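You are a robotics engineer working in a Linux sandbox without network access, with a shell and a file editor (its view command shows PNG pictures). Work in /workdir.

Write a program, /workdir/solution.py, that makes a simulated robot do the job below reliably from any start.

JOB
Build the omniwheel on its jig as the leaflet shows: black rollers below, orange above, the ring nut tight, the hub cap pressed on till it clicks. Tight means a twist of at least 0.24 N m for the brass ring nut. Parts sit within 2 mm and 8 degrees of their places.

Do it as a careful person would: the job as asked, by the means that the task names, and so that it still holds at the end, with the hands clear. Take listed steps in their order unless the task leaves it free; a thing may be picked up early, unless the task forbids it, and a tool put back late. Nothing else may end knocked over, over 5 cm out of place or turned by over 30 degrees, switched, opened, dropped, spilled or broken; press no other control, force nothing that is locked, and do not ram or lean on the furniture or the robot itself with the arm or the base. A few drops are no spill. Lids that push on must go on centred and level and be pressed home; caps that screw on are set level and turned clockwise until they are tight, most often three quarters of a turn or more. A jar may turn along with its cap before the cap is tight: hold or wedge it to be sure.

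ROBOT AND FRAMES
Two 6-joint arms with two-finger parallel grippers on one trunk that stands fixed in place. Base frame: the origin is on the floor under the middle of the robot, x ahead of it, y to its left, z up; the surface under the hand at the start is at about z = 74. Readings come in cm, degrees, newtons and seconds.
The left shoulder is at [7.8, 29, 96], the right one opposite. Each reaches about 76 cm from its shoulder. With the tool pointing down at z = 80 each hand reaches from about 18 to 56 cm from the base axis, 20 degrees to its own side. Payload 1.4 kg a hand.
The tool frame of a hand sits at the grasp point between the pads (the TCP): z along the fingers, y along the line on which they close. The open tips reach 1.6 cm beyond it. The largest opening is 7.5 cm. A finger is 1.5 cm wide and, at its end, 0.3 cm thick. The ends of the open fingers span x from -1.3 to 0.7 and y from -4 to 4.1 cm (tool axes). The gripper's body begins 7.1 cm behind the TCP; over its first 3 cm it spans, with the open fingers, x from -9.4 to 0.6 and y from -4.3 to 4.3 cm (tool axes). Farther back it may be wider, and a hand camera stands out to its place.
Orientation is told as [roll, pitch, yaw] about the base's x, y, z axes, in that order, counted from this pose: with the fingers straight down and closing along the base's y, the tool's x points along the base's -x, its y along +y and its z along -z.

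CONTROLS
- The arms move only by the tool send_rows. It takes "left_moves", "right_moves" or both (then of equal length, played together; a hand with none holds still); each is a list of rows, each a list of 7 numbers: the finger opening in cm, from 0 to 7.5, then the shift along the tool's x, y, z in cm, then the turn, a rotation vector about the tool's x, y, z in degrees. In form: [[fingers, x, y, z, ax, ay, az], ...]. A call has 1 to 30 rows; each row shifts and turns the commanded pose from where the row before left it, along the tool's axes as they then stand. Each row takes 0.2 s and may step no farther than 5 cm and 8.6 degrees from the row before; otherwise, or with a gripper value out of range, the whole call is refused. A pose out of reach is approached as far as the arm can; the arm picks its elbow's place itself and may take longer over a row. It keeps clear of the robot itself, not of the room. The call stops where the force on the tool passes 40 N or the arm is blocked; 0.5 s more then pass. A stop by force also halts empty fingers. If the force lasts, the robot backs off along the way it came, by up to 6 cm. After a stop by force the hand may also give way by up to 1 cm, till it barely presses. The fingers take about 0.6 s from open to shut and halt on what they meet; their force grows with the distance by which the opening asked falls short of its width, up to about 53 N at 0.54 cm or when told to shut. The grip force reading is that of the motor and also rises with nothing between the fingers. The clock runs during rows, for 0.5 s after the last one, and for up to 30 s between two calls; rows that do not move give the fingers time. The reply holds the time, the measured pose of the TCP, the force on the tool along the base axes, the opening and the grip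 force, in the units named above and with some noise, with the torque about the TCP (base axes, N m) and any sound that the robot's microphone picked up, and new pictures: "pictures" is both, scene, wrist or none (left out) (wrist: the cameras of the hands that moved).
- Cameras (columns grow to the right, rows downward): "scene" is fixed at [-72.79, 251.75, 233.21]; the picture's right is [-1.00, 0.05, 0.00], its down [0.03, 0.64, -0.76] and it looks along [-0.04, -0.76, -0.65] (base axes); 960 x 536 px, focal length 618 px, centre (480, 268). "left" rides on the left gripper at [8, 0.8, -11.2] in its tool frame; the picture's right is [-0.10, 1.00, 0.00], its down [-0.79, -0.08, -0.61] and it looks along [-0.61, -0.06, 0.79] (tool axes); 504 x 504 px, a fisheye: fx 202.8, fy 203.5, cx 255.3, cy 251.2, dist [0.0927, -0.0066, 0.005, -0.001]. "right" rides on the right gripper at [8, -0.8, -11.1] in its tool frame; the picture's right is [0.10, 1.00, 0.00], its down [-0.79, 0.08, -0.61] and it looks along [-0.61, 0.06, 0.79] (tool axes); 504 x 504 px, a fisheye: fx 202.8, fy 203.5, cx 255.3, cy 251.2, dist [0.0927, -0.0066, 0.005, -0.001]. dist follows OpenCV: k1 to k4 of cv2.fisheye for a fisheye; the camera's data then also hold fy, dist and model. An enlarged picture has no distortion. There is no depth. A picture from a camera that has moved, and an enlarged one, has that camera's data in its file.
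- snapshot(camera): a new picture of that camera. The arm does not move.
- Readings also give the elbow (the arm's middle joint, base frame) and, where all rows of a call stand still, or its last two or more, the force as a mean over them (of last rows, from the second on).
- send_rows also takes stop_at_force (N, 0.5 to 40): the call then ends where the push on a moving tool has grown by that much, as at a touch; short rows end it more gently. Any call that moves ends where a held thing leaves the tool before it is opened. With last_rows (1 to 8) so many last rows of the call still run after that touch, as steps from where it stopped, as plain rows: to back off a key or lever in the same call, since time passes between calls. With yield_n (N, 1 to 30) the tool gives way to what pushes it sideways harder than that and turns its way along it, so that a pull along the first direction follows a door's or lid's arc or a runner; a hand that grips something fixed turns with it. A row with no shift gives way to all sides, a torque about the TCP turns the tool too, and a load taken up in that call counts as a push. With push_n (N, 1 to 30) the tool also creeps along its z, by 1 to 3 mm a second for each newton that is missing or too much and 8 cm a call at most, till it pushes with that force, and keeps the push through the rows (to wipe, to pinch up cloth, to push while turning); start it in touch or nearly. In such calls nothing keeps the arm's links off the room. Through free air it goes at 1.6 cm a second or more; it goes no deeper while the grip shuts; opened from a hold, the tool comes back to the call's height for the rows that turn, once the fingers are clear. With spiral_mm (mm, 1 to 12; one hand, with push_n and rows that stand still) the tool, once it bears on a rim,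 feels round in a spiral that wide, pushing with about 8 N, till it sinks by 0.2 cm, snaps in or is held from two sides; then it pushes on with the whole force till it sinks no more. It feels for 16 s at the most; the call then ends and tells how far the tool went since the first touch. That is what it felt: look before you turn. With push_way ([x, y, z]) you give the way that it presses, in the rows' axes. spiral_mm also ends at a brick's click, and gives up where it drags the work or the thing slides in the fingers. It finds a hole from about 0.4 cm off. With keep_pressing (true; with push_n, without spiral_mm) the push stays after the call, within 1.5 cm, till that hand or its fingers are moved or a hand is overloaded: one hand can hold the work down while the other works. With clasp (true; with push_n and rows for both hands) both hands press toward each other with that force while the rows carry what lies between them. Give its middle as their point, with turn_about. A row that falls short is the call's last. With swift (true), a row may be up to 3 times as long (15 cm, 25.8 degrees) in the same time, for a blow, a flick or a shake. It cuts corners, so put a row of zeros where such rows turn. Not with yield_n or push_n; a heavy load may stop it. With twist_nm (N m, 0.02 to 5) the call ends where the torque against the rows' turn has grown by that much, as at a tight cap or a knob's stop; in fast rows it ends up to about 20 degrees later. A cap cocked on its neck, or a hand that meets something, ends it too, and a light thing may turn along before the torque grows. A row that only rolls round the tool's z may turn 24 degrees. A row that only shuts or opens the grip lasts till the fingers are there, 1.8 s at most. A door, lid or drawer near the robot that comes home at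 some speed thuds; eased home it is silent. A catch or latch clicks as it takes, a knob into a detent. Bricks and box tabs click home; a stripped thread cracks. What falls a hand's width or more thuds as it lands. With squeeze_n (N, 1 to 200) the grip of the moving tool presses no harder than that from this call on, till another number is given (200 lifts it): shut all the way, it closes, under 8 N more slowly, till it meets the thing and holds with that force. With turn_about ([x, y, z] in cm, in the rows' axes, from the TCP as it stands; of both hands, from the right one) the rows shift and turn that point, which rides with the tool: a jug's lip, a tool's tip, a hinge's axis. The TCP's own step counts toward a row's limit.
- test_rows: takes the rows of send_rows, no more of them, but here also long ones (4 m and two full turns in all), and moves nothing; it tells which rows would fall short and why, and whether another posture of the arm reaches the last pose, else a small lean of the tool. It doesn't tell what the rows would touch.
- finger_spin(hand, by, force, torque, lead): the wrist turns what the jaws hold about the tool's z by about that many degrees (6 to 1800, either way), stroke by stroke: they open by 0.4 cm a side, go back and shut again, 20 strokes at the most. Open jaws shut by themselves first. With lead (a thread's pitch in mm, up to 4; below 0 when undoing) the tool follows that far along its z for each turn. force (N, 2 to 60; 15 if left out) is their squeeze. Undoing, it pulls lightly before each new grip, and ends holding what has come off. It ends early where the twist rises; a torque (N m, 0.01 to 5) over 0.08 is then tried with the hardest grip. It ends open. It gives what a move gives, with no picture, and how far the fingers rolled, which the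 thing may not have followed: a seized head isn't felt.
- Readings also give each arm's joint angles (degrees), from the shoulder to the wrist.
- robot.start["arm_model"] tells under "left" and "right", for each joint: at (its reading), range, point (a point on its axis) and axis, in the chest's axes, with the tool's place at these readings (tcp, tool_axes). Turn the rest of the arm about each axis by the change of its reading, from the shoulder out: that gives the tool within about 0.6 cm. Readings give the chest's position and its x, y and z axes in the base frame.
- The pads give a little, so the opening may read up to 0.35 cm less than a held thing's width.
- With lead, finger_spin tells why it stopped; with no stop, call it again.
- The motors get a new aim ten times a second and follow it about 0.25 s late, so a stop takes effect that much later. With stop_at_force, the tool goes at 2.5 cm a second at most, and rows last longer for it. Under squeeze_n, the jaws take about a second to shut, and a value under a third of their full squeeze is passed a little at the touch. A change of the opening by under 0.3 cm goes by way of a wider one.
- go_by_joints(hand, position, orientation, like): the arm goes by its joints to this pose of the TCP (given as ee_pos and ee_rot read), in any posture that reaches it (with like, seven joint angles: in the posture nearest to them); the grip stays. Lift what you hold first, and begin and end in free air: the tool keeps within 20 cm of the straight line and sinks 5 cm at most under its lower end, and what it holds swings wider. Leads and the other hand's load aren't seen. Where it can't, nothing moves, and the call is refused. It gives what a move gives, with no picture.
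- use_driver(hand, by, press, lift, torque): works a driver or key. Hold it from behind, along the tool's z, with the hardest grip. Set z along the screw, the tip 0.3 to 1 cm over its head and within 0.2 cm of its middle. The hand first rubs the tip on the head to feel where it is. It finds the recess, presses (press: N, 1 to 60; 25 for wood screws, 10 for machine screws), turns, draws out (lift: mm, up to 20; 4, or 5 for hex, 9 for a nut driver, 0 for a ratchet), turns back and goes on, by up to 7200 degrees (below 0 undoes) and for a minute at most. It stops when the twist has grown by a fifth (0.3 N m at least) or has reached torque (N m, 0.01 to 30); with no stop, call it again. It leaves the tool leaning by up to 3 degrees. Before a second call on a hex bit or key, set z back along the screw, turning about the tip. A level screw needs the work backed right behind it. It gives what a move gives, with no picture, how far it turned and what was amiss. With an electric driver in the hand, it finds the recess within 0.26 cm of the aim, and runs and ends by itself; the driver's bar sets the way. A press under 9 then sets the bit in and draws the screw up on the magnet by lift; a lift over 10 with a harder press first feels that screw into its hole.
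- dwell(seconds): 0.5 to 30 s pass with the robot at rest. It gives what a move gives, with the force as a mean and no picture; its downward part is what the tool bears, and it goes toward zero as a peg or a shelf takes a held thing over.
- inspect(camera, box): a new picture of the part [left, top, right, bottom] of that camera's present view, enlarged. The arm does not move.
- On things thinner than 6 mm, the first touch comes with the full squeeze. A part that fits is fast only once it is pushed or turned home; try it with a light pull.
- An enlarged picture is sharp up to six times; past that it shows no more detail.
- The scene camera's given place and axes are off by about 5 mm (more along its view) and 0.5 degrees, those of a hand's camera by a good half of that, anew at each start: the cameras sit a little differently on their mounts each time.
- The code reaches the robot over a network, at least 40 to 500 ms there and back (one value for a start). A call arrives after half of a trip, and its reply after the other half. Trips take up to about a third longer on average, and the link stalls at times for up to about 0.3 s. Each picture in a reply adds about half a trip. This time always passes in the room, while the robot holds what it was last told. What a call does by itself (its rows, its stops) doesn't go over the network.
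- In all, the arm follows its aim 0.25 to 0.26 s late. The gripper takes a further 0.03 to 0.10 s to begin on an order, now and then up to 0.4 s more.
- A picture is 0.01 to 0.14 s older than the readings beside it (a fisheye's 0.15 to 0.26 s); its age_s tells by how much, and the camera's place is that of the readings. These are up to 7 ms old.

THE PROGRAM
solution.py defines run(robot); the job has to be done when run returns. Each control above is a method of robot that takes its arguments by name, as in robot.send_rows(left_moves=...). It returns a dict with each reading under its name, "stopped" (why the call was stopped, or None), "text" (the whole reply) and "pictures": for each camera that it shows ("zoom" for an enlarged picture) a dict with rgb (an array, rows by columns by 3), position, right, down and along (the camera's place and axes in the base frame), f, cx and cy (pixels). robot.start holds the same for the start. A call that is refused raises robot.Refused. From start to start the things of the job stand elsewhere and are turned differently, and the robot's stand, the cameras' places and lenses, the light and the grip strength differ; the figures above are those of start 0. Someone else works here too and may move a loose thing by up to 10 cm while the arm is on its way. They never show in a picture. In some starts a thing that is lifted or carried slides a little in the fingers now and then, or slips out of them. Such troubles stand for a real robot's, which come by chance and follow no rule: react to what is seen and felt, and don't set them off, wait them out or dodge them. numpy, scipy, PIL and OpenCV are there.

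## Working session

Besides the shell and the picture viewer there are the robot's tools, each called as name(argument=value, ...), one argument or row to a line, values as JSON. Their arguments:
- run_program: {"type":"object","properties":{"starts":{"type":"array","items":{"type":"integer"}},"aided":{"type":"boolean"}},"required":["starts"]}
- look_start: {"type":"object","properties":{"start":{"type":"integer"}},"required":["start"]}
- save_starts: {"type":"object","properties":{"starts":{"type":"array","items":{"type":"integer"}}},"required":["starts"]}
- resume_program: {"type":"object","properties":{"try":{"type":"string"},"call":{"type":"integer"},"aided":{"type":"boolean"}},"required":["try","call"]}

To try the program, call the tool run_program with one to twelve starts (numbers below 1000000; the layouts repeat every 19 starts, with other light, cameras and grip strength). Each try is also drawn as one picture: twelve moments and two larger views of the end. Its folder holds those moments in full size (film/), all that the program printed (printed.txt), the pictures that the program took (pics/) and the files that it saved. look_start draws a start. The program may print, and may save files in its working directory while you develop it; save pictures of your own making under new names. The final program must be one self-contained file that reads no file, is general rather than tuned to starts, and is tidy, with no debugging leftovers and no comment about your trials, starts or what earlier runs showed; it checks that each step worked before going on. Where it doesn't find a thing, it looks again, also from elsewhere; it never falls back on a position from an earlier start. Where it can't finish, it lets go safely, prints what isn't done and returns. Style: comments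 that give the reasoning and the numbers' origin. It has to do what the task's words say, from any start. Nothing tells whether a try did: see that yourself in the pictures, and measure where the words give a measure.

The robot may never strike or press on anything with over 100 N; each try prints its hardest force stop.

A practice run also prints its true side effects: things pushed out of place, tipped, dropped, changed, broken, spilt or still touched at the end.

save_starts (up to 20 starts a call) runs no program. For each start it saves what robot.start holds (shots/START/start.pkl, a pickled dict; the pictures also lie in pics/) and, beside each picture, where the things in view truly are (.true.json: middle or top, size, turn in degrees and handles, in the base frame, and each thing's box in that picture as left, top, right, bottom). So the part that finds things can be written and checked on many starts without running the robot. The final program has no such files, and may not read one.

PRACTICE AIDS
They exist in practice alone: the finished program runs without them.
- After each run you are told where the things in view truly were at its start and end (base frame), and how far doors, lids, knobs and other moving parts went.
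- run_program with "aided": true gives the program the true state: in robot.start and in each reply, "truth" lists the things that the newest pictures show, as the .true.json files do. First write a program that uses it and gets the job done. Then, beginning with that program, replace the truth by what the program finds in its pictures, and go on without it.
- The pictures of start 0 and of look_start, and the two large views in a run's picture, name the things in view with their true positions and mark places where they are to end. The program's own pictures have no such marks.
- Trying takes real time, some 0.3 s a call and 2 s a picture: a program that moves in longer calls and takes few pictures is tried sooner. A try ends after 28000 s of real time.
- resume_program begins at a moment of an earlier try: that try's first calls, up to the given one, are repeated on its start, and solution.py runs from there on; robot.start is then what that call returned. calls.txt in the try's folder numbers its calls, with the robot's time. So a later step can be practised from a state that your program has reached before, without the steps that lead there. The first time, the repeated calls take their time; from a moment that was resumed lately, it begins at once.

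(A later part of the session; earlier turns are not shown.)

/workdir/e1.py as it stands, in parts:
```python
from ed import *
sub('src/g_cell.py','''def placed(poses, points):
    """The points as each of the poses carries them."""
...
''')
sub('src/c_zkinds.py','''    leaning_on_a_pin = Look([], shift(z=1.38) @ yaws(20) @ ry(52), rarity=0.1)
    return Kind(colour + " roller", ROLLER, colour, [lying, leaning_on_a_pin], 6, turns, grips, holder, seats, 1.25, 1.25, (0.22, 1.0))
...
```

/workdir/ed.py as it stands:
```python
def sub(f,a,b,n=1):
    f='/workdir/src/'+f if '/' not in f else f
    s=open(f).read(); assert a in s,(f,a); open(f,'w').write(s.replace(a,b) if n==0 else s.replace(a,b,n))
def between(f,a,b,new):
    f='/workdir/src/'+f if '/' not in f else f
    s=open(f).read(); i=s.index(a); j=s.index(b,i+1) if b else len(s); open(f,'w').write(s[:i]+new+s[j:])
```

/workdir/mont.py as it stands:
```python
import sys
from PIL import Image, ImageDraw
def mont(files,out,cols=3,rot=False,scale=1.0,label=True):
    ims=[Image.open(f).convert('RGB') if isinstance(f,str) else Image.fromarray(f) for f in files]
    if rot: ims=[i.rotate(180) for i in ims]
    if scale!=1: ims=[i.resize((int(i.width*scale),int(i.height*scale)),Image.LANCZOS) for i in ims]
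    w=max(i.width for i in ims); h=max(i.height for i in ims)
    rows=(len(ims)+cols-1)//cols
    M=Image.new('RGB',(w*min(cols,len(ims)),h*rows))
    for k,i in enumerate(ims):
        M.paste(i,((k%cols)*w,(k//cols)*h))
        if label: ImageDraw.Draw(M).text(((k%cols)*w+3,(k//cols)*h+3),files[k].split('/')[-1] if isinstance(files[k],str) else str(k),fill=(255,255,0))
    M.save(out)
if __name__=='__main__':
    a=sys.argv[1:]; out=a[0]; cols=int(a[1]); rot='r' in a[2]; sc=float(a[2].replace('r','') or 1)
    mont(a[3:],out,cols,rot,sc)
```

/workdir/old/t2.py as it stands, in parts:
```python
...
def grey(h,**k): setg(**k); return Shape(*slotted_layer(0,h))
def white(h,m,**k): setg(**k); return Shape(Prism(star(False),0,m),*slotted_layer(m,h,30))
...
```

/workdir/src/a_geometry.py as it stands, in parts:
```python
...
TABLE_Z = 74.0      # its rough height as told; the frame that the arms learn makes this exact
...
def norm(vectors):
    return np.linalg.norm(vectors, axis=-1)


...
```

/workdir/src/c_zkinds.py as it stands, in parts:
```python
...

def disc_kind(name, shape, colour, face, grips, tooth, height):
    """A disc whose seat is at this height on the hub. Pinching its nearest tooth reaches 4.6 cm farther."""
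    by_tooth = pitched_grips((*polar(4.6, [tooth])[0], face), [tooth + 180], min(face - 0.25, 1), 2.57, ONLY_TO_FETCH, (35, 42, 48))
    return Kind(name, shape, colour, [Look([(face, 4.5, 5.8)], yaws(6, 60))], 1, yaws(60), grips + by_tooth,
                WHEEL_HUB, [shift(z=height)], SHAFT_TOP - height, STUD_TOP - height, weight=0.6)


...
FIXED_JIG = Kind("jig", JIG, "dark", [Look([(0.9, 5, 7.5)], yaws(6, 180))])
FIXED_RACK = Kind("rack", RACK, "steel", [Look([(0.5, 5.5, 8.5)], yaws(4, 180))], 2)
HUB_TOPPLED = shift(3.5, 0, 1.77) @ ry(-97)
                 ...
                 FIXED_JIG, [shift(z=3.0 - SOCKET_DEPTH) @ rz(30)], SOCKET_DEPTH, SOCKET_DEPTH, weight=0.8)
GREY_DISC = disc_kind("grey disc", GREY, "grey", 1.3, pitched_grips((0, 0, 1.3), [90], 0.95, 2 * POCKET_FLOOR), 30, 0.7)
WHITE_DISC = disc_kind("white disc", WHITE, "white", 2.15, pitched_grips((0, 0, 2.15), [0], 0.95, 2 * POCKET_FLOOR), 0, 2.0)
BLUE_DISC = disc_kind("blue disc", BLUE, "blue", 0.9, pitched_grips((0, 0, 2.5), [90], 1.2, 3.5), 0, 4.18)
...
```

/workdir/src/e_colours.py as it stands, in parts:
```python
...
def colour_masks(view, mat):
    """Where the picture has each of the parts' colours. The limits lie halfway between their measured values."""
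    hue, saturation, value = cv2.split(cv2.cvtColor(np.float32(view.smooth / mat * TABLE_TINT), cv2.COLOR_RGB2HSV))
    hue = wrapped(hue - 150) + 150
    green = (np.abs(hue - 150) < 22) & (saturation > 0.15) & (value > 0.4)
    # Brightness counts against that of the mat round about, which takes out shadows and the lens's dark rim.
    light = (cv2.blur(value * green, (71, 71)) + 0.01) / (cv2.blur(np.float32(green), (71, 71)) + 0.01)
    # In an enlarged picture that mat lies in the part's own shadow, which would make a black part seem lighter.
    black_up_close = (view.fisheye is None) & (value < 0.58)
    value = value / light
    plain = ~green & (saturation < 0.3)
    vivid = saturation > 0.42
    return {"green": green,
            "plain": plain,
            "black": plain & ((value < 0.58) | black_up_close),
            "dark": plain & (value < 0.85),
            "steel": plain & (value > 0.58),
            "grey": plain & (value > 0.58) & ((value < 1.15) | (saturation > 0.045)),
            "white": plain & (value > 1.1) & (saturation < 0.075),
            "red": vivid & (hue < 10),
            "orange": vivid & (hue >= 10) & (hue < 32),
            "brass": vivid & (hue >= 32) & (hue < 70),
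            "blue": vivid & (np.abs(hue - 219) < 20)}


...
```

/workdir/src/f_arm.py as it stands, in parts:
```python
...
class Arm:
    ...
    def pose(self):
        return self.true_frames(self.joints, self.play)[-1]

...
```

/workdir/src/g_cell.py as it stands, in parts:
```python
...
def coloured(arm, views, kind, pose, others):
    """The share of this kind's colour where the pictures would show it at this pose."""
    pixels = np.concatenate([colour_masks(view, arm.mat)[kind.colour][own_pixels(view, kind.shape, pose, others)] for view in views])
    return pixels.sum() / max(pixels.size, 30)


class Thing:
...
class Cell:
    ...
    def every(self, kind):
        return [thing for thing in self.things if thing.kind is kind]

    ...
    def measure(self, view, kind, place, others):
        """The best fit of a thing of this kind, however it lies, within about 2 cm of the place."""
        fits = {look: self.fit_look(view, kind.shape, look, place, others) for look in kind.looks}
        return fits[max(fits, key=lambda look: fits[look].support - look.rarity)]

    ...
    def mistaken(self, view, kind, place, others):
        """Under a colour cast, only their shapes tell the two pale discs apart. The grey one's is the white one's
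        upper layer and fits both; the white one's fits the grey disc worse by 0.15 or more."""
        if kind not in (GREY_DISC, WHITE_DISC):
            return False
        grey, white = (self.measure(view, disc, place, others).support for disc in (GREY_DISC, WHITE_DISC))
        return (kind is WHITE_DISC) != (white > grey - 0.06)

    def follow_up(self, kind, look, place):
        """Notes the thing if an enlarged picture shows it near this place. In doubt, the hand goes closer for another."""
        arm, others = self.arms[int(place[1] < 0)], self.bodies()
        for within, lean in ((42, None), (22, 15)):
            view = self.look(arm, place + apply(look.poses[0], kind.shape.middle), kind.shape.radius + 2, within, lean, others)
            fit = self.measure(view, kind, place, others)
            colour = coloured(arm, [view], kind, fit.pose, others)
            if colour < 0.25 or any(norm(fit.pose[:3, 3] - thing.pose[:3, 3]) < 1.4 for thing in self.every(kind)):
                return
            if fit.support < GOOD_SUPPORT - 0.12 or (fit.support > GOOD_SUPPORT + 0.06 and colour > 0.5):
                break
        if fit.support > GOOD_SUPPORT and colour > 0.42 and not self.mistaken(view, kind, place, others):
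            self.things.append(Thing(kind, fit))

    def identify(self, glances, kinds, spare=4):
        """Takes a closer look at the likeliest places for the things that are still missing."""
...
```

```bash
cd /workdir && cp -r src old/src_048 && python - <<'E'
from ed import *
sub('src/e_colours.py','''            "steel": plain & (value > 0.58),
            "grey": plain & (value > 0.58) & ((value < 1.15) | (saturation > 0.045)),
            "white": plain & (value > 1.1) & (saturation < 0.075),
''','''            "pale": plain & (value > 0.58),
''')
sub('src/c_zkinds.py','def disc_kind(name, shape, colour, face,','def disc_kind(name, shape, colour, face,')
sub('src/c_zkinds.py','RACK, "steel"','RACK, "pale"')
sub('src/c_zkinds.py','GREY, "grey"','GREY, "pale"')
sub('src/c_zkinds.py','WHITE, "white"','WHITE, "pale"')
sub('src/g_cell.py','''upper layer and fits both; the white one's fits the grey disc worse by 0.15 or more."""''','''upper layer and fits both; the white one's fits the grey disc worse by about 0.15, and sunk 8 mm into the table."""''')
sub('src/g_cell.py','''        grey, white = (self.measure(view, disc, place, others).support for disc in (GREY_DISC, WHITE_DISC))
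        return (kind is WHITE_DISC) != (white > grey - 0.06)
''','''        grey, white = (self.measure(view, disc, place, others) for disc in (GREY_DISC, WHITE_DISC))
        return (kind is WHITE_DISC) != (white.support > grey.support - 0.06 and white.pose[2, 3] > TABLE_Z - 0.35)
''')
sub('src/g_cell.py','''            colour = coloured(arm, [view], kind, fit.pose, others)
            if colour < 0.25 or any(norm(fit.pose[:3, 3] - thing.pose[:3, 3]) < 1.4 for thing in self.every(kind)):
                return
''','''            found, colour = Thing(kind, fit), coloured(arm, [view], kind, fit.pose, others)
            if colour < 0.25 or any(thing.kind.colour == kind.colour and norm(found.middle - thing.middle) < 1.4 for thing in self.things):
                return
''')
sub('src/g_cell.py','''            self.things.append(Thing(kind, fit))

    def identify''','''            self.things.append(found)

    def identify''')
E
grep -n '"steel"\|"grey"\|"white"' src/*; awk -F'[][ ]' '$2>=250 && $2<=400' runs/048_start174/notes.txt | grep -v "glide" | cut -c1-220
```

```text
[250 459]  refine black roller left True sup 0.63 moved [-0.11 -0.11  0.02 -0.24 -0.38 -0.13] at [40.14 26.61 75.37]
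[250 459] PLAN black roller [40.14 26.61 75.37] left w 2.0 open 3.5 drop 0.25 p38/r4 p-12/r-36 seat 1 [-0.2   4.    4.17] 0.9s
[252 462]  refine black roller left True sup 0.52 moved [-0.03  0.05  0.02 -0.54 -1.23 -0.56] at [40.11 26.65 75.39]
[257 472]    fingers 0 -> 1.84 16.0
[259 476]   work True sup [0.54 0.53 0.54 0.54 0.54] off [-0.29  0.05  0.06  0.23  0.14 -0.23]
[259 476]   held True sup 0.61 off [-0.05 -0.02 -0.12  0.41 -3.85 -0.53] gap 1.84
[259 476]   LINE at [-0.41 -0.09  2.58] [0.4  3.53 3.08] drop 0.36
[267 488]   work True sup [0.53 0.51 0.54 0.54 0.54] off [-0.24  0.08  0.14 -1.38 -0.34 -3.93]
[267 488]   held True sup 0.56 off [-0.01  0.01  0.02  0.27 -0.17 -0.17] gap 1.84
[267 488]   LINE at [-0.22  0.1   0.96] [-0.68  2.68  4.29] drop 0.34
[274 501] !NOT INSERTED
[277 510]    fingers 2.6 -> 2.55 0.1
[282 517]   work False sup [0.2  0.2  0.06 0.06 0.06] off False
[282 517]   work False sup [0.16 0.16 0.05 0.07 0.06] off False
[282 517] !right_wheel
[283 517]   upright [(np.float64(0.06), np.float64(0.5)), (np.float64(0.08), np.float64(7.5)), (np.float64(0.1), np.float64(9.5)), (np.float64(0.11), np.float64(8.8))]
[289 528]   work False sup [0.16 0.16 0.07 0.06 0.05] off False
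[289 528]   work False sup [0.18 0.16 0.07 0.07 0.07] off False
[289 528]   work False sup [0.19 0.19 0.05 0.06 0.06] off False
[297 544]  measure black roller right [44. -1. 74.] [44.27 -1.26 74.98] tilt 0.11 sup 0.71 col 0.97
[307 564]  measure black roller right [ 57. -38.  74.] [ 58.51 -37.96  75.  ] tilt 0.08 sup 0.22 col 0.99
[311 573]  measure black roller left [74.5  9.5 76. ] [75.33  8.06 78.05] tilt 6.5 sup 0.33 col 0.34
[313 576]  measure black roller left [74.5  9.5 76. ] [81.53  7.07 74.81] tilt 0.28 sup 0.34 col 0.44
[315 580]  measure black roller left [41.5  5.5 74.8] [40.9   3.49 74.85] tilt 5.19 sup 0.41 col 0.31
[317 583]  measure black roller left [41.5  5.5 74.8] [41.74  5.17 74.97] tilt 0.38 sup 0.36 col 0.63
[318 583]  measure black roller left [44.   10.5  78.45] [43.21  8.25 80.6 ] tilt 0.91 sup 0.24 col 0.04
[324 592]  measure black roller left [44.  8. 76.] [42.72  8.26 77.38] tilt 6.22 sup 0.3 col 0.48
[326 595]  measure black roller left [44.  8. 76.] [46.42  7.57 77.01] tilt 2.72 sup 0.52 col 0.87
[330 604]  measure black roller right [ 57.  -37.5  74. ] [ 59.46 -35.83  74.56] tilt 3.51 sup 0.24 col 0.03
[334 614]  measure black roller left [74.5  9.5 76. ] [75.47  7.93 77.94] tilt 10.9 sup 0.35 col 0.3
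[336 617]  measure black roller left [74.5  9.5 76. ] [81.78  7.06 74.9 ] tilt 0.26 sup 0.39 col 0.45
[340 627]  measure black roller right [ 55.5 -34.   76. ] [ 58.87 -36.01  75.01] tilt 0.3 sup 0.23 col 0.03
[344 635]  measure black roller left [47.   13.5  78.45] [48.95 14.43 79.55] tilt 3.84 sup 0.34 col 0.0
[346 639]  refine black roller left True sup 0.74 moved [-0.15 -0.04 -0.03 -0.04  0.32 -0.11] at [40.17 32.35 75.08]
[346 639] PLAN black roller [40.17 32.35 75.08] left w 2.0 open 3.5 drop 0.22 p45/r-1 p25/r42 seat 3 [-3.36 -2.17  4.17] 1.2s
[348 642]  refine black roller left True sup 0.68 moved [-0.1   0.02  0.04  0.65  0.2   0.2 ] at [40.07 32.37 75.12]
[352 651]    fingers 0 -> 1.85 17.1
[356 660]   work False sup [0.18 0.19 0.1  0.09 0.08] off False
[356 660] !lineup none
[358 664]   work False sup [0.17 0.17 0.06 0.07 0.08] off False
[358 664] !lineup none
[358 664] !NOT INSERTED
[361 672]    fingers 2.6 -> 2.63 0.1
[366 679]   work False sup [0.42 0.45 0.03 0.03 0.04] off False
[366 679]   work False sup [0.44 0.44 0.03 0.03 0.03] off False
[366 679] !right_wheel
[367 679]   upright [(np.float64(0.03), np.float64(0.1)), (np.float64(0.11), np.float64(11.3)), (np.float64(0.09), np.float64(7.4)), (np.float64(0.09), np.float64(8.2))]
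[373 689]   work False sup [0.46 0.46 0.03 0.03 0.02] off False
[373 689]   work False sup [0.4  0.4  0.05 0.05 0.05] off False
[373 689]   work False sup [0.49 0.49 0.05 0.05 0.04] off False
[379 703]  measure grey disc left [48. 10. 74.] [47.9   9.95 74.12] tilt 3.48 sup 0.09 col 0.77
[383 712]  measure grey disc right [ 48.5 -12.5  74. ] [ 47.9  -12.39  73.61] tilt 2.86 sup 0.12 col 0.92
[385 715]  measure grey disc right [27.5 -3.5 74. ] [28.7  -2.94 74.01] tilt 0.05 sup 0.08 col 0.22
[388 718]   learn right 5 miss [ 0.02  0.12 -0.07  0.05  0.07  0.18] left [ 0.02  0.11 -0.06  0.05  0.05  0.16] d4 0.1
[397 729]   learn right 5 miss [ 0.05 -0.13  0.06 -0.15  0.19 -0.04] left [ 0.04 -0.14  0.06 -0.14  0.17 -0.05] d4 0.07
[399 733]   learn right 6 miss [-0.05 -0.01  0.08  0.34 -0.02 -0.04] left [-0.02 -0.03  0.04  0.24 -0.01 -0.03] d4 0.12
```

```bash
cd /workdir && awk -F'[][ ]' '$2>=257 && $2<=282' runs/048_start174/notes.txt | cut -c1-220; ls runs/048_start174/pics | awk '$1>="25" && $1<"32"' | tr '\n' ' '; ls runs/048_start174/o2[5-9]*; python mont.py m.jpg 3 1 runs/048_start174/o259_work.jpg runs/048_start174/o267_work.jpg runs/048_start174/o28[0-9]_work.jpg
```

```text
[257 472]    fingers 0 -> 1.84 16.0
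[259 476]   work True sup [0.54 0.53 0.54 0.54 0.54] off [-0.29  0.05  0.06  0.23  0.14 -0.23]
[259 476]   held True sup 0.61 off [-0.05 -0.02 -0.12  0.41 -3.85 -0.53] gap 1.84
[259 476]   LINE at [-0.41 -0.09  2.58] [0.4  3.53 3.08] drop 0.36
[260 480]     glide [-0.32 -0.11 -1.02] err [ 0.56  0.08 -0.48] rot 3.36 F [ 8.1 -0.1 -0.3] Tz -0.03
[261 481]     glide [-0.56 -0.08  0.48] err [ 0.86 -0.19 -0.65] rot 4.14 F [-5.1  1.4  2.6] Tz 0.01
[262 482]     glide [-0.86  0.19  0.65] err [ 0.63 -0.15 -0.55] rot 3.6 F [ 0.   0.2 -0.1] Tz -0.01
[263 484]     glide [-0.63  0.15  0.55] err [ 1.04 -0.18 -0.56] rot 4.63 F [-1.7  1.2  1.5] Tz 0.01
[264 486]     glide [-1.04  0.18  0.56] err [ 0.58 -0.12 -0.51] rot 3.45 F [ 3.2 -0.6 -0.5] Tz 0.01
[265 487]     glide [-0.58  0.12  0.51] err [ 0.76 -0.06 -0.55] rot 3.79 F [ 7.4 -1.6 -2.2] Tz -0.04
[266 488]     glide [-0.76  0.06  0.55] err [ 0.51 -0.03 -0.62] rot 3.16 F [ 3.9 -0.5 -0.1] Tz -0.02
[267 488]   work True sup [0.53 0.51 0.54 0.54 0.54] off [-0.24  0.08  0.14 -1.38 -0.34 -3.93]
[267 488]   held True sup 0.56 off [-0.01  0.01  0.02  0.27 -0.17 -0.17] gap 1.84
[267 488]   LINE at [-0.22  0.1   0.96] [-0.68  2.68  4.29] drop 0.34
[268 492]     glide [-0.14  0.1   0.58] err [ 0.58 -0.01 -0.83] rot 6.49 F [-9.   1.9  3.8] Tz -0.01
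[269 493]     glide [-0.58  0.01  0.83] err [ 0.38  0.04 -0.65] rot 6.1 F [ 7.3  0.7 -0.5] Tz 0.03
[270 495]     glide [-0.38 -0.04  0.65] err [ 0.64  0.01 -0.68] rot 6.88 F [-9.3  0.7  2.2] Tz -0.01
[271 496]     glide [-0.64 -0.01  0.68] err [ 0.45  0.03 -0.83] rot 6.33 F [-12.    0.5   2. ] Tz -0.03
[272 498]     glide [-0.45 -0.03  0.83] err [ 0.14  0.05 -0.74] rot 5.53 F [2.9 0.4 0.5] Tz -0.03
[273 499]     glide [-0.14 -0.05  0.74] err [ 0.67 -0.02 -0.75] rot 6.96 F [-0.8  2.   2.4] Tz -0.03
[274 501]     glide [-0.67  0.02  0.75] err [ 0.01  0.06 -0.76] rot 5.37 F [5.7 0.9 0.7] Tz -0.01
[274 501] !NOT INSERTED
[276 508]     glide [-0.2   0.07 -1.72] err [ 0.03 -0.49  0.91] rot 1.01 F [ 0.3 -2.5  0.2] Tz -0.04
[277 510]    fingers 2.6 -> 2.55 0.1
[278 512]     glide [0.41 0.01 1.23] err [-0.2   0.06 -0.14] rot 0.34 F [-5.9  5.5  0.5] Tz 0.05
[282 517]   work False sup [0.2  0.2  0.06 0.06 0.06] off False
[282 517]   work False sup [0.16 0.16 0.05 0.07 0.06] off False
[282 517] !right_wheel
251_zoom.json 251_zoom.png 254_zoom.json 254_zoom.png 258_zoom.json 258_zoom.png 261_zoom.json 261_zoom.png 265_zoom.json 265_zoom.png 267_zoom.json 267_zoom.png 274_zoom.json 274_zoom.png 280_zoom.json 280_zoom.png 283_zoom.json 283_zoom.png 288_zoom.json 288_zoom.png 290_zoom.json 290_zoom.png 292_zoom.json 292_zoom.png 294_zoom.json 294_zoom.png 302_zoom.json 302_zoom.png 310_zoom.json 310_zoom.png runs/048_start174/o250_refine.jpg
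runs/048_start174/o252_refine.jpg
runs/048_start174/o259_work.jpg
runs/048_start174/o267_work.jpg
runs/048_start174/o280_work.jpg
runs/048_start174/o282_work.jpg
runs/048_start174/o285_work.jpg
runs/048_start174/o287_work.jpg
runs/048_start174/o289_work.jpg
runs/048_start174/o297_measure.jpg
```

View /workdir/m.jpg

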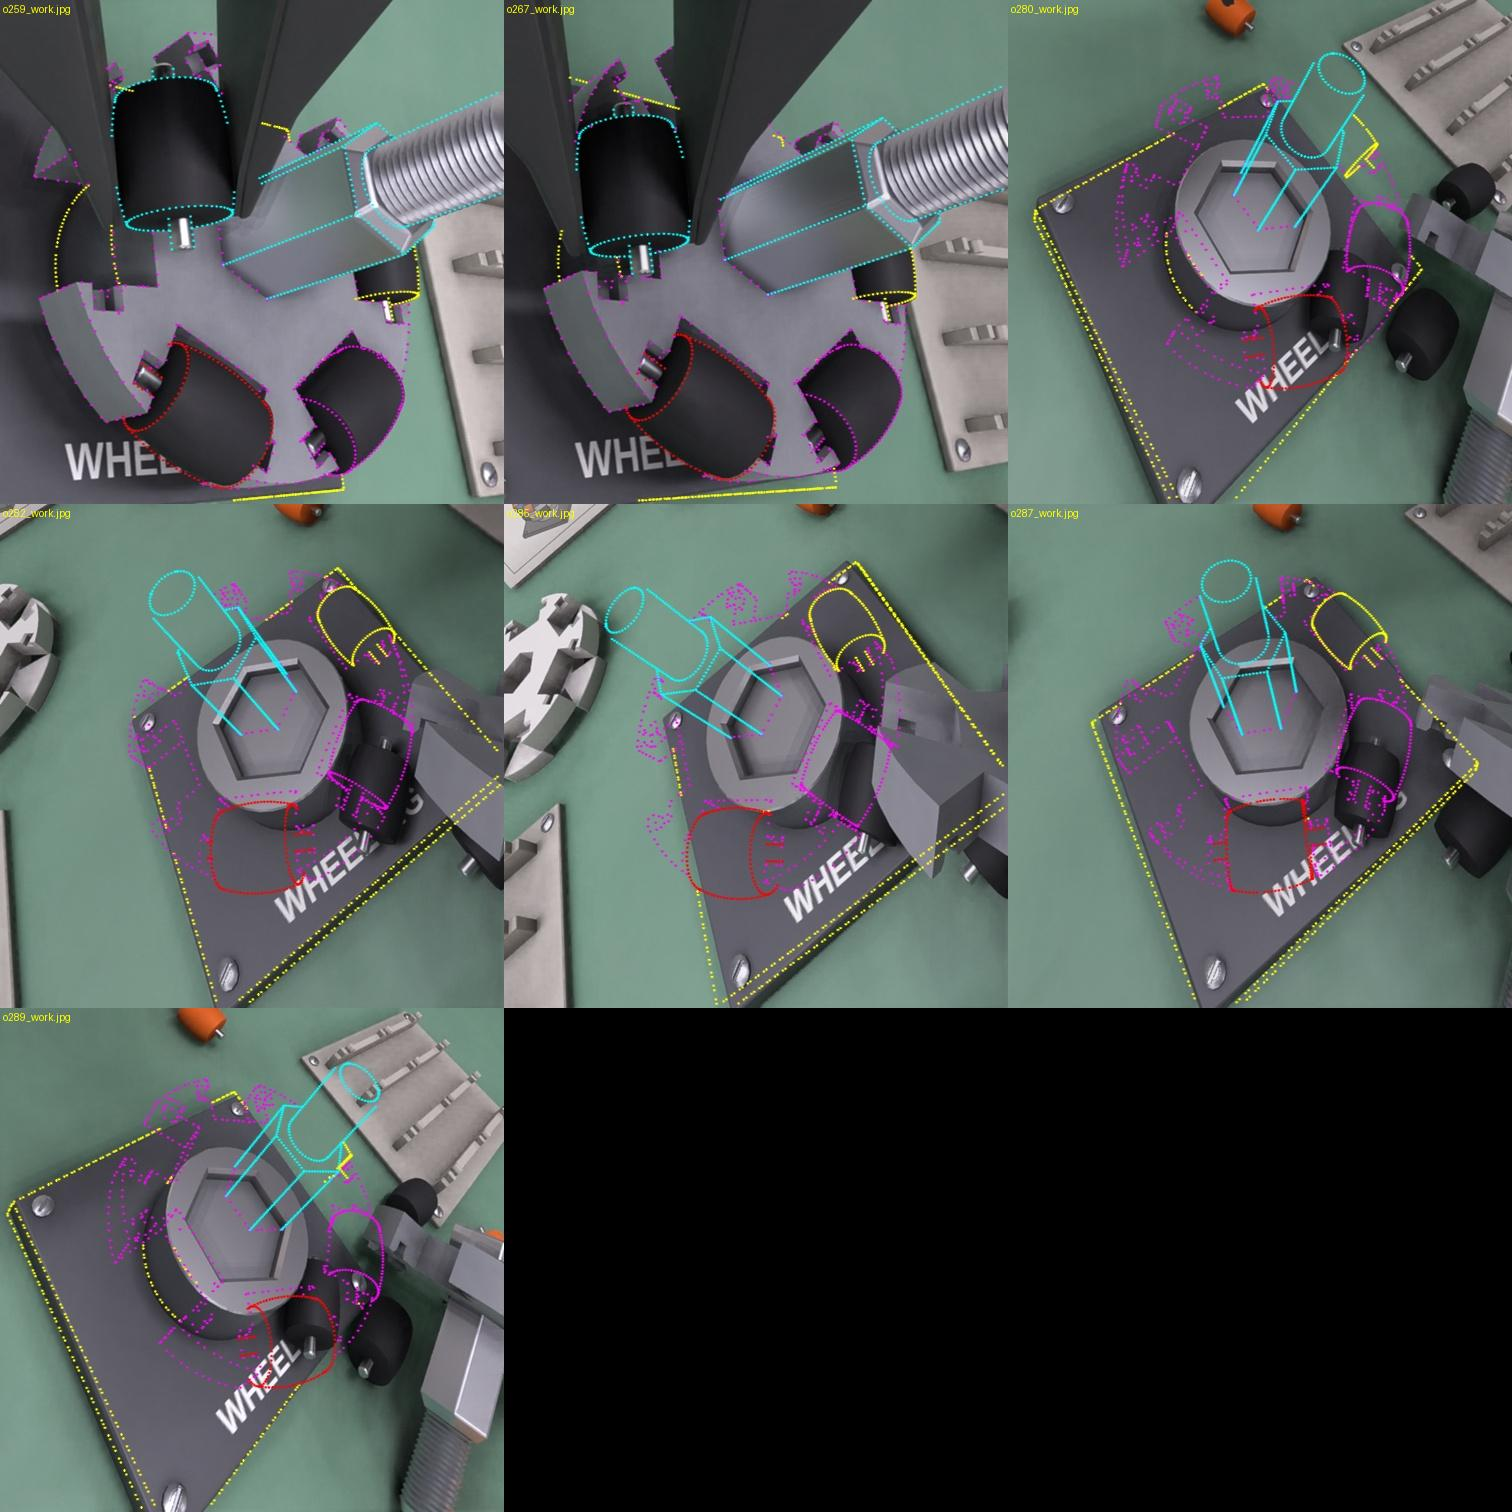

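```bash
cd /workdir && cat src/c_zhand.py src/h_plan.py src/c_parts.py
```

```text
# ---------------------------------------------------------------- the hand, in its tool frame

DOWN = np.diag([-1.0, 1.0, -1.0, 1.0])      # the tool with roll, pitch and yaw at zero
TIP, WIDEST = 1.6, 7.5
# A finger with its pad at y = 0, fitted to the hand cameras' pictures: a wedge whose back slopes by 41 degrees.
FINGER_SOLID = Lofted([(-5.4, -6.52, 0.6, 0.32, 2.505), (-0.98, -2.85, 0.6, 0.069, 0.717), (TIP, -0.62, 0.6, 0, 0.277)])
# The rest follows the told sizes of the gripper and the place of its camera, with a little to spare.
FINGER_ROOT = Lofted([(-8.0, -9.4, 0.7, 0.3, 2.9), (-6.2, -9.4, 0.7, 0.3, 2.9), (-5.4, -6.5, 0.6, 0.3, 2.5)])
FINGER = Shape(FINGER_SOLID, unseen=[FINGER_ROOT])
PALM = Shape(Lofted([(-11, -9.4, 0.9, -4.5, 4.5), (-6.9, -9.4, 0.9, -4.5, 4.5)]),      # the gripper's body
             Lofted([(-27, -7.8, -1.0, -3.4, 3.4), (-11, -7.8, -1.0, -3.4, 3.4)]))     # the wrist
CAMERA_BOX = Shape(Lofted([(-15, -1, 10.2, -2.6, 2.6), (-12, 5.5, 10.5, -2.6, 2.6), (-9.8, 8, 9.7, -2.6, 2.6)]))
# Points on the hand's surface, for measuring clearances; they lie closest at the fingertips, which come nearest to things.
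FINGER_SKIN = np.r_[FINGER_SOLID.skin([TIP, 1.3, 0.9, 0.5, 0, -0.5, -1, -1.8, -2.7, -3.6, -4.5],
                                      [0.25, 0.3, 0.4, 0.5, 0.5, 0.6, 0.7, 0.9, 1, 1, 1]),
                    FINGER_ROOT.skin([-5.4, -6.2, -8], 1.2), [(-9.4, y, -4.85) for y in (0.3, 1.6, 2.9)]]
CAMERA_SKIN = CAMERA_BOX.solids[0].skin([-15, -13.5, -12, -11, -9.8], 1.8)
PALM_SKIN = np.r_[PALM.solids[0].skin([-6.9, -9, -11], 1.5), PALM.solids[1].skin(np.arange(-27, -11, 2.6), 2.3),
                  [(x, y, -6.9) for x in np.arange(-8, 0.5, 1.2) for y in (-1.2, 0, 1.2)], CAMERA_SKIN]
MIRROR = np.diag([1.0, -1.0, 1.0, 1.0])
OPEN_FINGERS = Shape(*[Lofted(FINGER_SOLID.sections, side @ shift(y=WIDEST / 2)) for side in (np.eye(4), MIRROR)])


def hand_bodies(tool, gap):
    """The parts of a hand that can stand in its own camera's view."""
    return [(FINGER, tool @ shift(y=gap / 2)), (FINGER, tool @ MIRROR @ shift(y=gap / 2)), (PALM, tool)]


def finger_skin(gap):
    one = FINGER_SKIN + [0, gap / 2, 0]
    return np.r_[one, one * [1, -1, 1]]


# ---------------------------------------------------------------- choosing the arm, the grip and the place

# Choices are ranked by cost: about 1 for a slight drawback, 4 for a margin that is only just enough.
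HOVER = 2.6             # height from which the hand takes its last look before it grips
LET_GO = 0.6            # the fingers open by this much to let go in a narrow place
ANY_COST = 98
DROP_COST = 8           # for each cm that a part is left to fall


# tool: its pose. drop: how far over that pose the fingers must let go. seat, pose: the number and pose of the chosen seat.
Pick = namedtuple("Pick", "arm grip tool opening")
Place = namedtuple("Place", "tool drop seat pose")
# Where a part may go: its poses there and their costs, the height from which it is lowered, and the range of drops.
Target = namedtuple("Target", "seats costs approach drops")


def posture_costs(arm, tools, approach):
    """Infinite out of reach or against the robot. Postures near a joint's end, or with the wrist far round, are less exact."""
    joints, gap = arm.joints_for(tools), arm.beam_gap(tools)
    room = np.minimum(arm.room(joints), arm.room(arm.joints_for(raised(tools, approach)))).min(-1)
    costs = (np.maximum(14 - room, 0) / 7) ** 2 + ((joints[..., 4] - 90) / 30) ** 2 + (joints[..., 5] / 75) ** 2
    return np.where((room > 0.5) & (gap > 0), costs + np.maximum(2.5 - gap, 0) ** 2, np.inf)


def crowding(gap, least, ample):
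    """The cost of a clearance."""
    return np.inf if gap < least else 4 * (max(ample - gap, 0) / (ample - least)) ** 2


def palm_cost(cell, tool, bodies, table=TABLE_Z):
    """The cost of the hand's bulk at this pose. The clutter's heights are upper bounds, so they weigh heavily but don't forbid."""
    points = apply(tool, np.r_[PALM_SKIN, finger_skin(4)[::3]])
    overlap = (cell.clutter[grid_cells(points)] + TABLE_Z - points[:, 2]).max()
    palm = points[:len(PALM_SKIN)]
    return crowding(min(clearance(palm, bodies).min(), palm[:, 2].min() - table + 0.2), 0.4, 1.4) + 12 * np.sqrt(max(overlap, 0))


def pick_cost(cell, thing, grip, tool):
    """What it costs to bring the open fingers down round the thing, and their opening for that."""
    others, table = cell.bodies(thing), thing.table_height
    cost = palm_cost(cell, tool, cell.bodies(), table)
    cost += crowding(clearance(apply(tool, finger_skin(grip.width)), others).min(), 0.04, 0.2)
    choices = [(np.inf, None)]
    for margin, penalty in ((1.5, 0), (1.0, 0.7), (0.6, 2)) if cost < np.inf else ():
        opening = min(grip.width + margin, WIDEST)
        points = apply(tool, finger_skin(opening)) + np.outer([0, 0.7, 1.5], [0, 0, 1])[:, None]
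        penalty += crowding(clearance(points, [thing.body]).min(), 0.03, 0.3) + crowding(points[..., 2].min() - table, 0.05, 0.24)
        gap = clearance(points, others).min()       # the neighbours' places are known to about 2 mm
        choices.append((cost + penalty + crowding(gap, 0.04, 0.5) + 4 * crowding(gap, 0.04, 0.28), opening))
    return min(choices, key=lambda choice: choice[0])


def place_cost(cell, thing, grip, tool, drops, budget):
    """What it costs to let go at this tool pose, and how far above it the fingers have to stay to clear the work."""
    others = cell.bodies(thing)
    points = apply(tool, np.r_[finger_skin(grip.width), finger_skin(grip.width + LET_GO)])
    drop = max(TABLE_Z + 0.15 - points[:, 2].min(), TABLE_Z + 0.35 - apply(tool, PALM_SKIN)[:, 2].min(), drops[0])
    while drop <= min(drops[1], drops[0] + budget / DROP_COST):
        gaps = clearance(points + [0, 0, drop], others)
        if gaps.min() > 0.08:
            return DROP_COST * (drop - drops[0]) + palm_cost(cell, raised(tool, drop), others), drop
        points, drop = points[gaps < 0.25], drop + 0.1 - gaps.min()
    return np.inf, None


def cheapest(rough_costs, further_cost, limit):
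    """Goes through the candidates by their rough cost, and works out the rest only while they may still win."""
    best = (limit, None, None)
    for index in np.argsort(rough_costs):
        budget = best[0] - rough_costs[index]
        if budget <= 0:
            break
        cost, detail = further_cost(index, budget)
        if cost < budget:
            best = (rough_costs[index] + cost, index, detail)
    return best


def best_place(cell, arm, thing, grip, target, limit):
    """The cost and the way of setting the thing on the target with this grip; no way if all cost more than the limit."""
    tools = np.asarray(target.seats)[:, None] @ thing.kind.turns @ grip.tool
    rough = (posture_costs(arm, tools, target.approach) + np.reshape(target.costs, (-1, 1))).ravel()
    tools = tools.reshape(-1, 4, 4)
    cost, index, drop = cheapest(rough, lambda index, budget: place_cost(cell, thing, grip, tools[index], target.drops, budget), limit)
    if index is None:
        return cost, None
    seat = index // len(thing.kind.turns)
    return cost, Place(tools[index], drop, seat, target.seats[seat])


def make_plan(cell, thing, target, limit):
    """The cheapest pick and place, under the limit, that bring the thing to the target in one grip; or None."""
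    best = None
    for arm in sorted(cell.arms, key=lambda arm: norm(thing.middle - arm.base)):
        for grip in thing.kind.grips:
            tools = thing.pose @ thing.kind.turns @ grip.tool
            failures = sum((tried is grip) + (tried.width == grip.width) for tried in thing.tried_grips)
            rough = posture_costs(arm, tools, HOVER) + grip.cost + 1.5 * failures + (arm is not cell.working)
            picking, index, opening = cheapest(rough, lambda index, _: pick_cost(cell, thing, grip, tools[index]), limit)
            if index is not None:
                placing, place = best_place(cell, arm, thing, grip, target, limit - picking)
                if place:
                    best, limit = (Pick(arm, grip, tools[index], opening), place), picking + placing
    return best


def in_the_way(cell, thing, target):
    """The loose part that keeps the hand from this thing, if there is one."""
    loose = [other for other in cell.loose() if other is not thing]
    bare = copy(cell)
    bare.things = [other for other in cell.things if other not in loose]
    plan = make_plan(bare, thing, target, ANY_COST)
    if plan and loose:
        points = apply(plan[0].tool, np.r_[PALM_SKIN, finger_skin(plan[0].opening)])
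        nearest = min(loose, key=lambda other: clearance(points, [other.body]).min())
        if clearance(points, [nearest.body]).min() < 0.5:
            return nearest
    return None


def reach_over(cell, thing):
    """The arm and the tool's pose that lay the shut fingers on top of the thing, and how far beyond its middle they get.
    With the hand on its side the camera is clear of the table, so the fingers can lie almost flat."""
    tips = FINGER_SOLID.skin(np.arange(-2, TIP + 0.01, 0.2), 0.2)
    tips = np.r_[tips, tips * [1, -1, 1]]
    for beyond in (2.0, 1.5, 1.1, 0.8, 0.5, 0.2):
        choices = []
        for arm, pitch, spin in product(cell.arms, range(45, 76, 3), (-90, 90)):
            heading = heading_to(arm, thing.middle)
            tool = shift(*thing.middle) @ rz(heading) @ shift(beyond) @ tool_turn(0, pitch, spin=spin) @ shift(z=-TIP)
            heights = np.arange(3, 0, -0.05)
            clear = clearance(apply(tool, tips) + np.outer(heights, [0, 0, 1])[:, None], [thing.body]).min(1) > 0
            tool = raised(tool, heights[np.argmin(clear)])
            cost = posture_costs(arm, tool[None], 1.5)[0] + palm_cost(cell, tool, cell.bodies(), thing.table_height)
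            fingers = apply(tool, finger_skin(0))
            cost += crowding(min(clearance(fingers, cell.bodies(thing)).min(), fingers[:, 2].min() - thing.table_height + 0.2), 0.2, 0.8)
            choices.append((np.inf if clear.all() else cost, arm, tool))
        cost, arm, tool = min(choices, key=lambda choice: choice[0])
        if cost < 15:
            return arm, tool, beyond
    return None


def widest_stroke(cell, nut):
    """The arm, the grip and the first and last yaw of the longest clockwise stroke round the nut.
    The more upright the hand, the less the twist pulls the wheel sideways."""
    choices, angles = [], np.arange(0, 121, 8)
    for arm, grip in product(cell.arms, pitched_grips((0, 0, 0.9), [0], 0.42, 3.36, pitches=range(0, 50, 6))):
        heading, ends = heading_to(arm, nut.middle), []
        for sense in (1, -1):
            tools = shift(*nut.pose[:3, 3]) @ np.array([rz(heading + sense * angle) for angle in angles]) @ grip.tool
            fine = arm.room(arm.joints_for(tools)).min(1) > 3
            fine &= [palm_cost(cell, raised(tool, -THREAD), cell.bodies(nut)) < 2 for tool in tools]
            ends.append(heading + sense * angles[np.cumprod(fine).sum() - 1] * fine[0])
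        choices.append((ends[0] - ends[1] + tilt_of(grip.tool), arm, grip, *ends))
    return max(choices, key=lambda choice: choice[0] * (choice[3] > choice[4]))[1:]


# ---------------------------------------------------------------- the parts, measured in close-up pictures

# A part's frame lies in the middle of its underside, with z along the wheel's axis.
DISC_RADIUS, POCKET_FLOOR, POCKET_HALF = 4.8, 2.855, 1.2
AXLE_RADIUS, SLOT_HALF, SLOT_END, SLOT_DEPTH = 4.0, 0.3, 1.68, 0.46
BORE, PIN_RADIUS = 2.25, 0.18


def star(slots, turned=0):
    """A disc's outline: six pockets, the first along x, with or without the slots for the pins."""
    wall = [(POCKET_FLOOR, POCKET_HALF)]
    if slots:
        inner, outer = AXLE_RADIUS - SLOT_HALF, AXLE_RADIUS + SLOT_HALF
        wall += [(inner, POCKET_HALF), (inner, SLOT_END), (outer, SLOT_END), (outer, POCKET_HALF)]
    wall = np.array(wall)
    corner = np.degrees(np.arcsin(POCKET_HALF / DISC_RADIUS))
    next_wall = (wall[::-1] * [1, -1]) @ rz(60)[:2, :2].T
    sixth = np.r_[wall, polar(DISC_RADIUS, np.linspace(corner, 60 - corner, 9)), next_wall]
    return [np.vstack([sixth @ rz(turned + 60 * k)[:2, :2].T for k in range(6)]), hexagon(BORE)]


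def slotted_layer(bottom, top, turned=0):
    return Prism(star(False, turned), bottom, top - SLOT_DEPTH), Prism(star(True, turned), top - SLOT_DEPTH, top)


JIG = Shape(Prism([rectangle(-5, 5, -5.5, 5.5)], 0, 0.8), Turned([(2.8, 0.8), (2.8, 2.4)]),
            Prism([circle(2.8), hexagon(3.8)], 2.4, 3.0, rz(30)))
JIG.edges = JIG.edges[(norm(JIG.edges[:, :2]) > 2.5) | (JIG.edges[:, 2] > 2.99)]    # of the socket, only the rim is crisp
GREY = Shape(*slotted_layer(0, 1.3))
WHITE = Shape(Prism(star(False), 0, 0.85), *slotted_layer(0.85, 2.15, 30))
BLUE = Shape(Prism(star(False, 30), 0, 0.9), Prism([circle(1.9), hexagon(BORE)], 0.9, 2.5))
HUB = Shape(Prism([hexagon(3.4)], 0, 0.62), Prism([hexagon(2.2)], 0.62, 5.5), Turned([(0.77, 5.5), (0.77, 8.18), (0.65, 8.32)]))
# A roller's frame lies in its centre, with x along its axis. The steel pins mirror their surroundings, so their ends aren't looked for.
BARREL = Turned([(1 - 0.115 * z ** 2, z) for z in np.linspace(-1.07, 1.07, 12)], frame=ry(90))
ROLLER = Shape(BARREL, unseen=[Turned([(PIN_RADIUS, -1.6), (PIN_RADIUS, 1.6)], frame=ry(90))])
NUT = Shape(Turned([(1.68, 0), (1.68, 0.9)], 0.835))
CAP = Shape(Turned([(1.2, 0), (1.2, 0.6)], 0.8), Turned([(1.2, 0.6), (1.2, 1.04), (1.06, 1.2)]))
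# The two roller racks beside the jig are modelled because a roller may lie on or between their ribs.
RIBS = (-4.3, -1.5, 1.5, 4.3)
RACK = Shape(Prism([rectangle(-5.55, 5.55, -7.15, 7.15)], 0, 0.4),
             Prism([rectangle(x - 0.2, x + 0.2, -6, 6) for x in RIBS], 0.4, 1.5),
             unseen=[Prism([rectangle(x - 0.2, x + 0.2, y - 0.55, y + 0.55) for x in RIBS for y in (-5, 0, 5)], 1.5, 1.85)])
```

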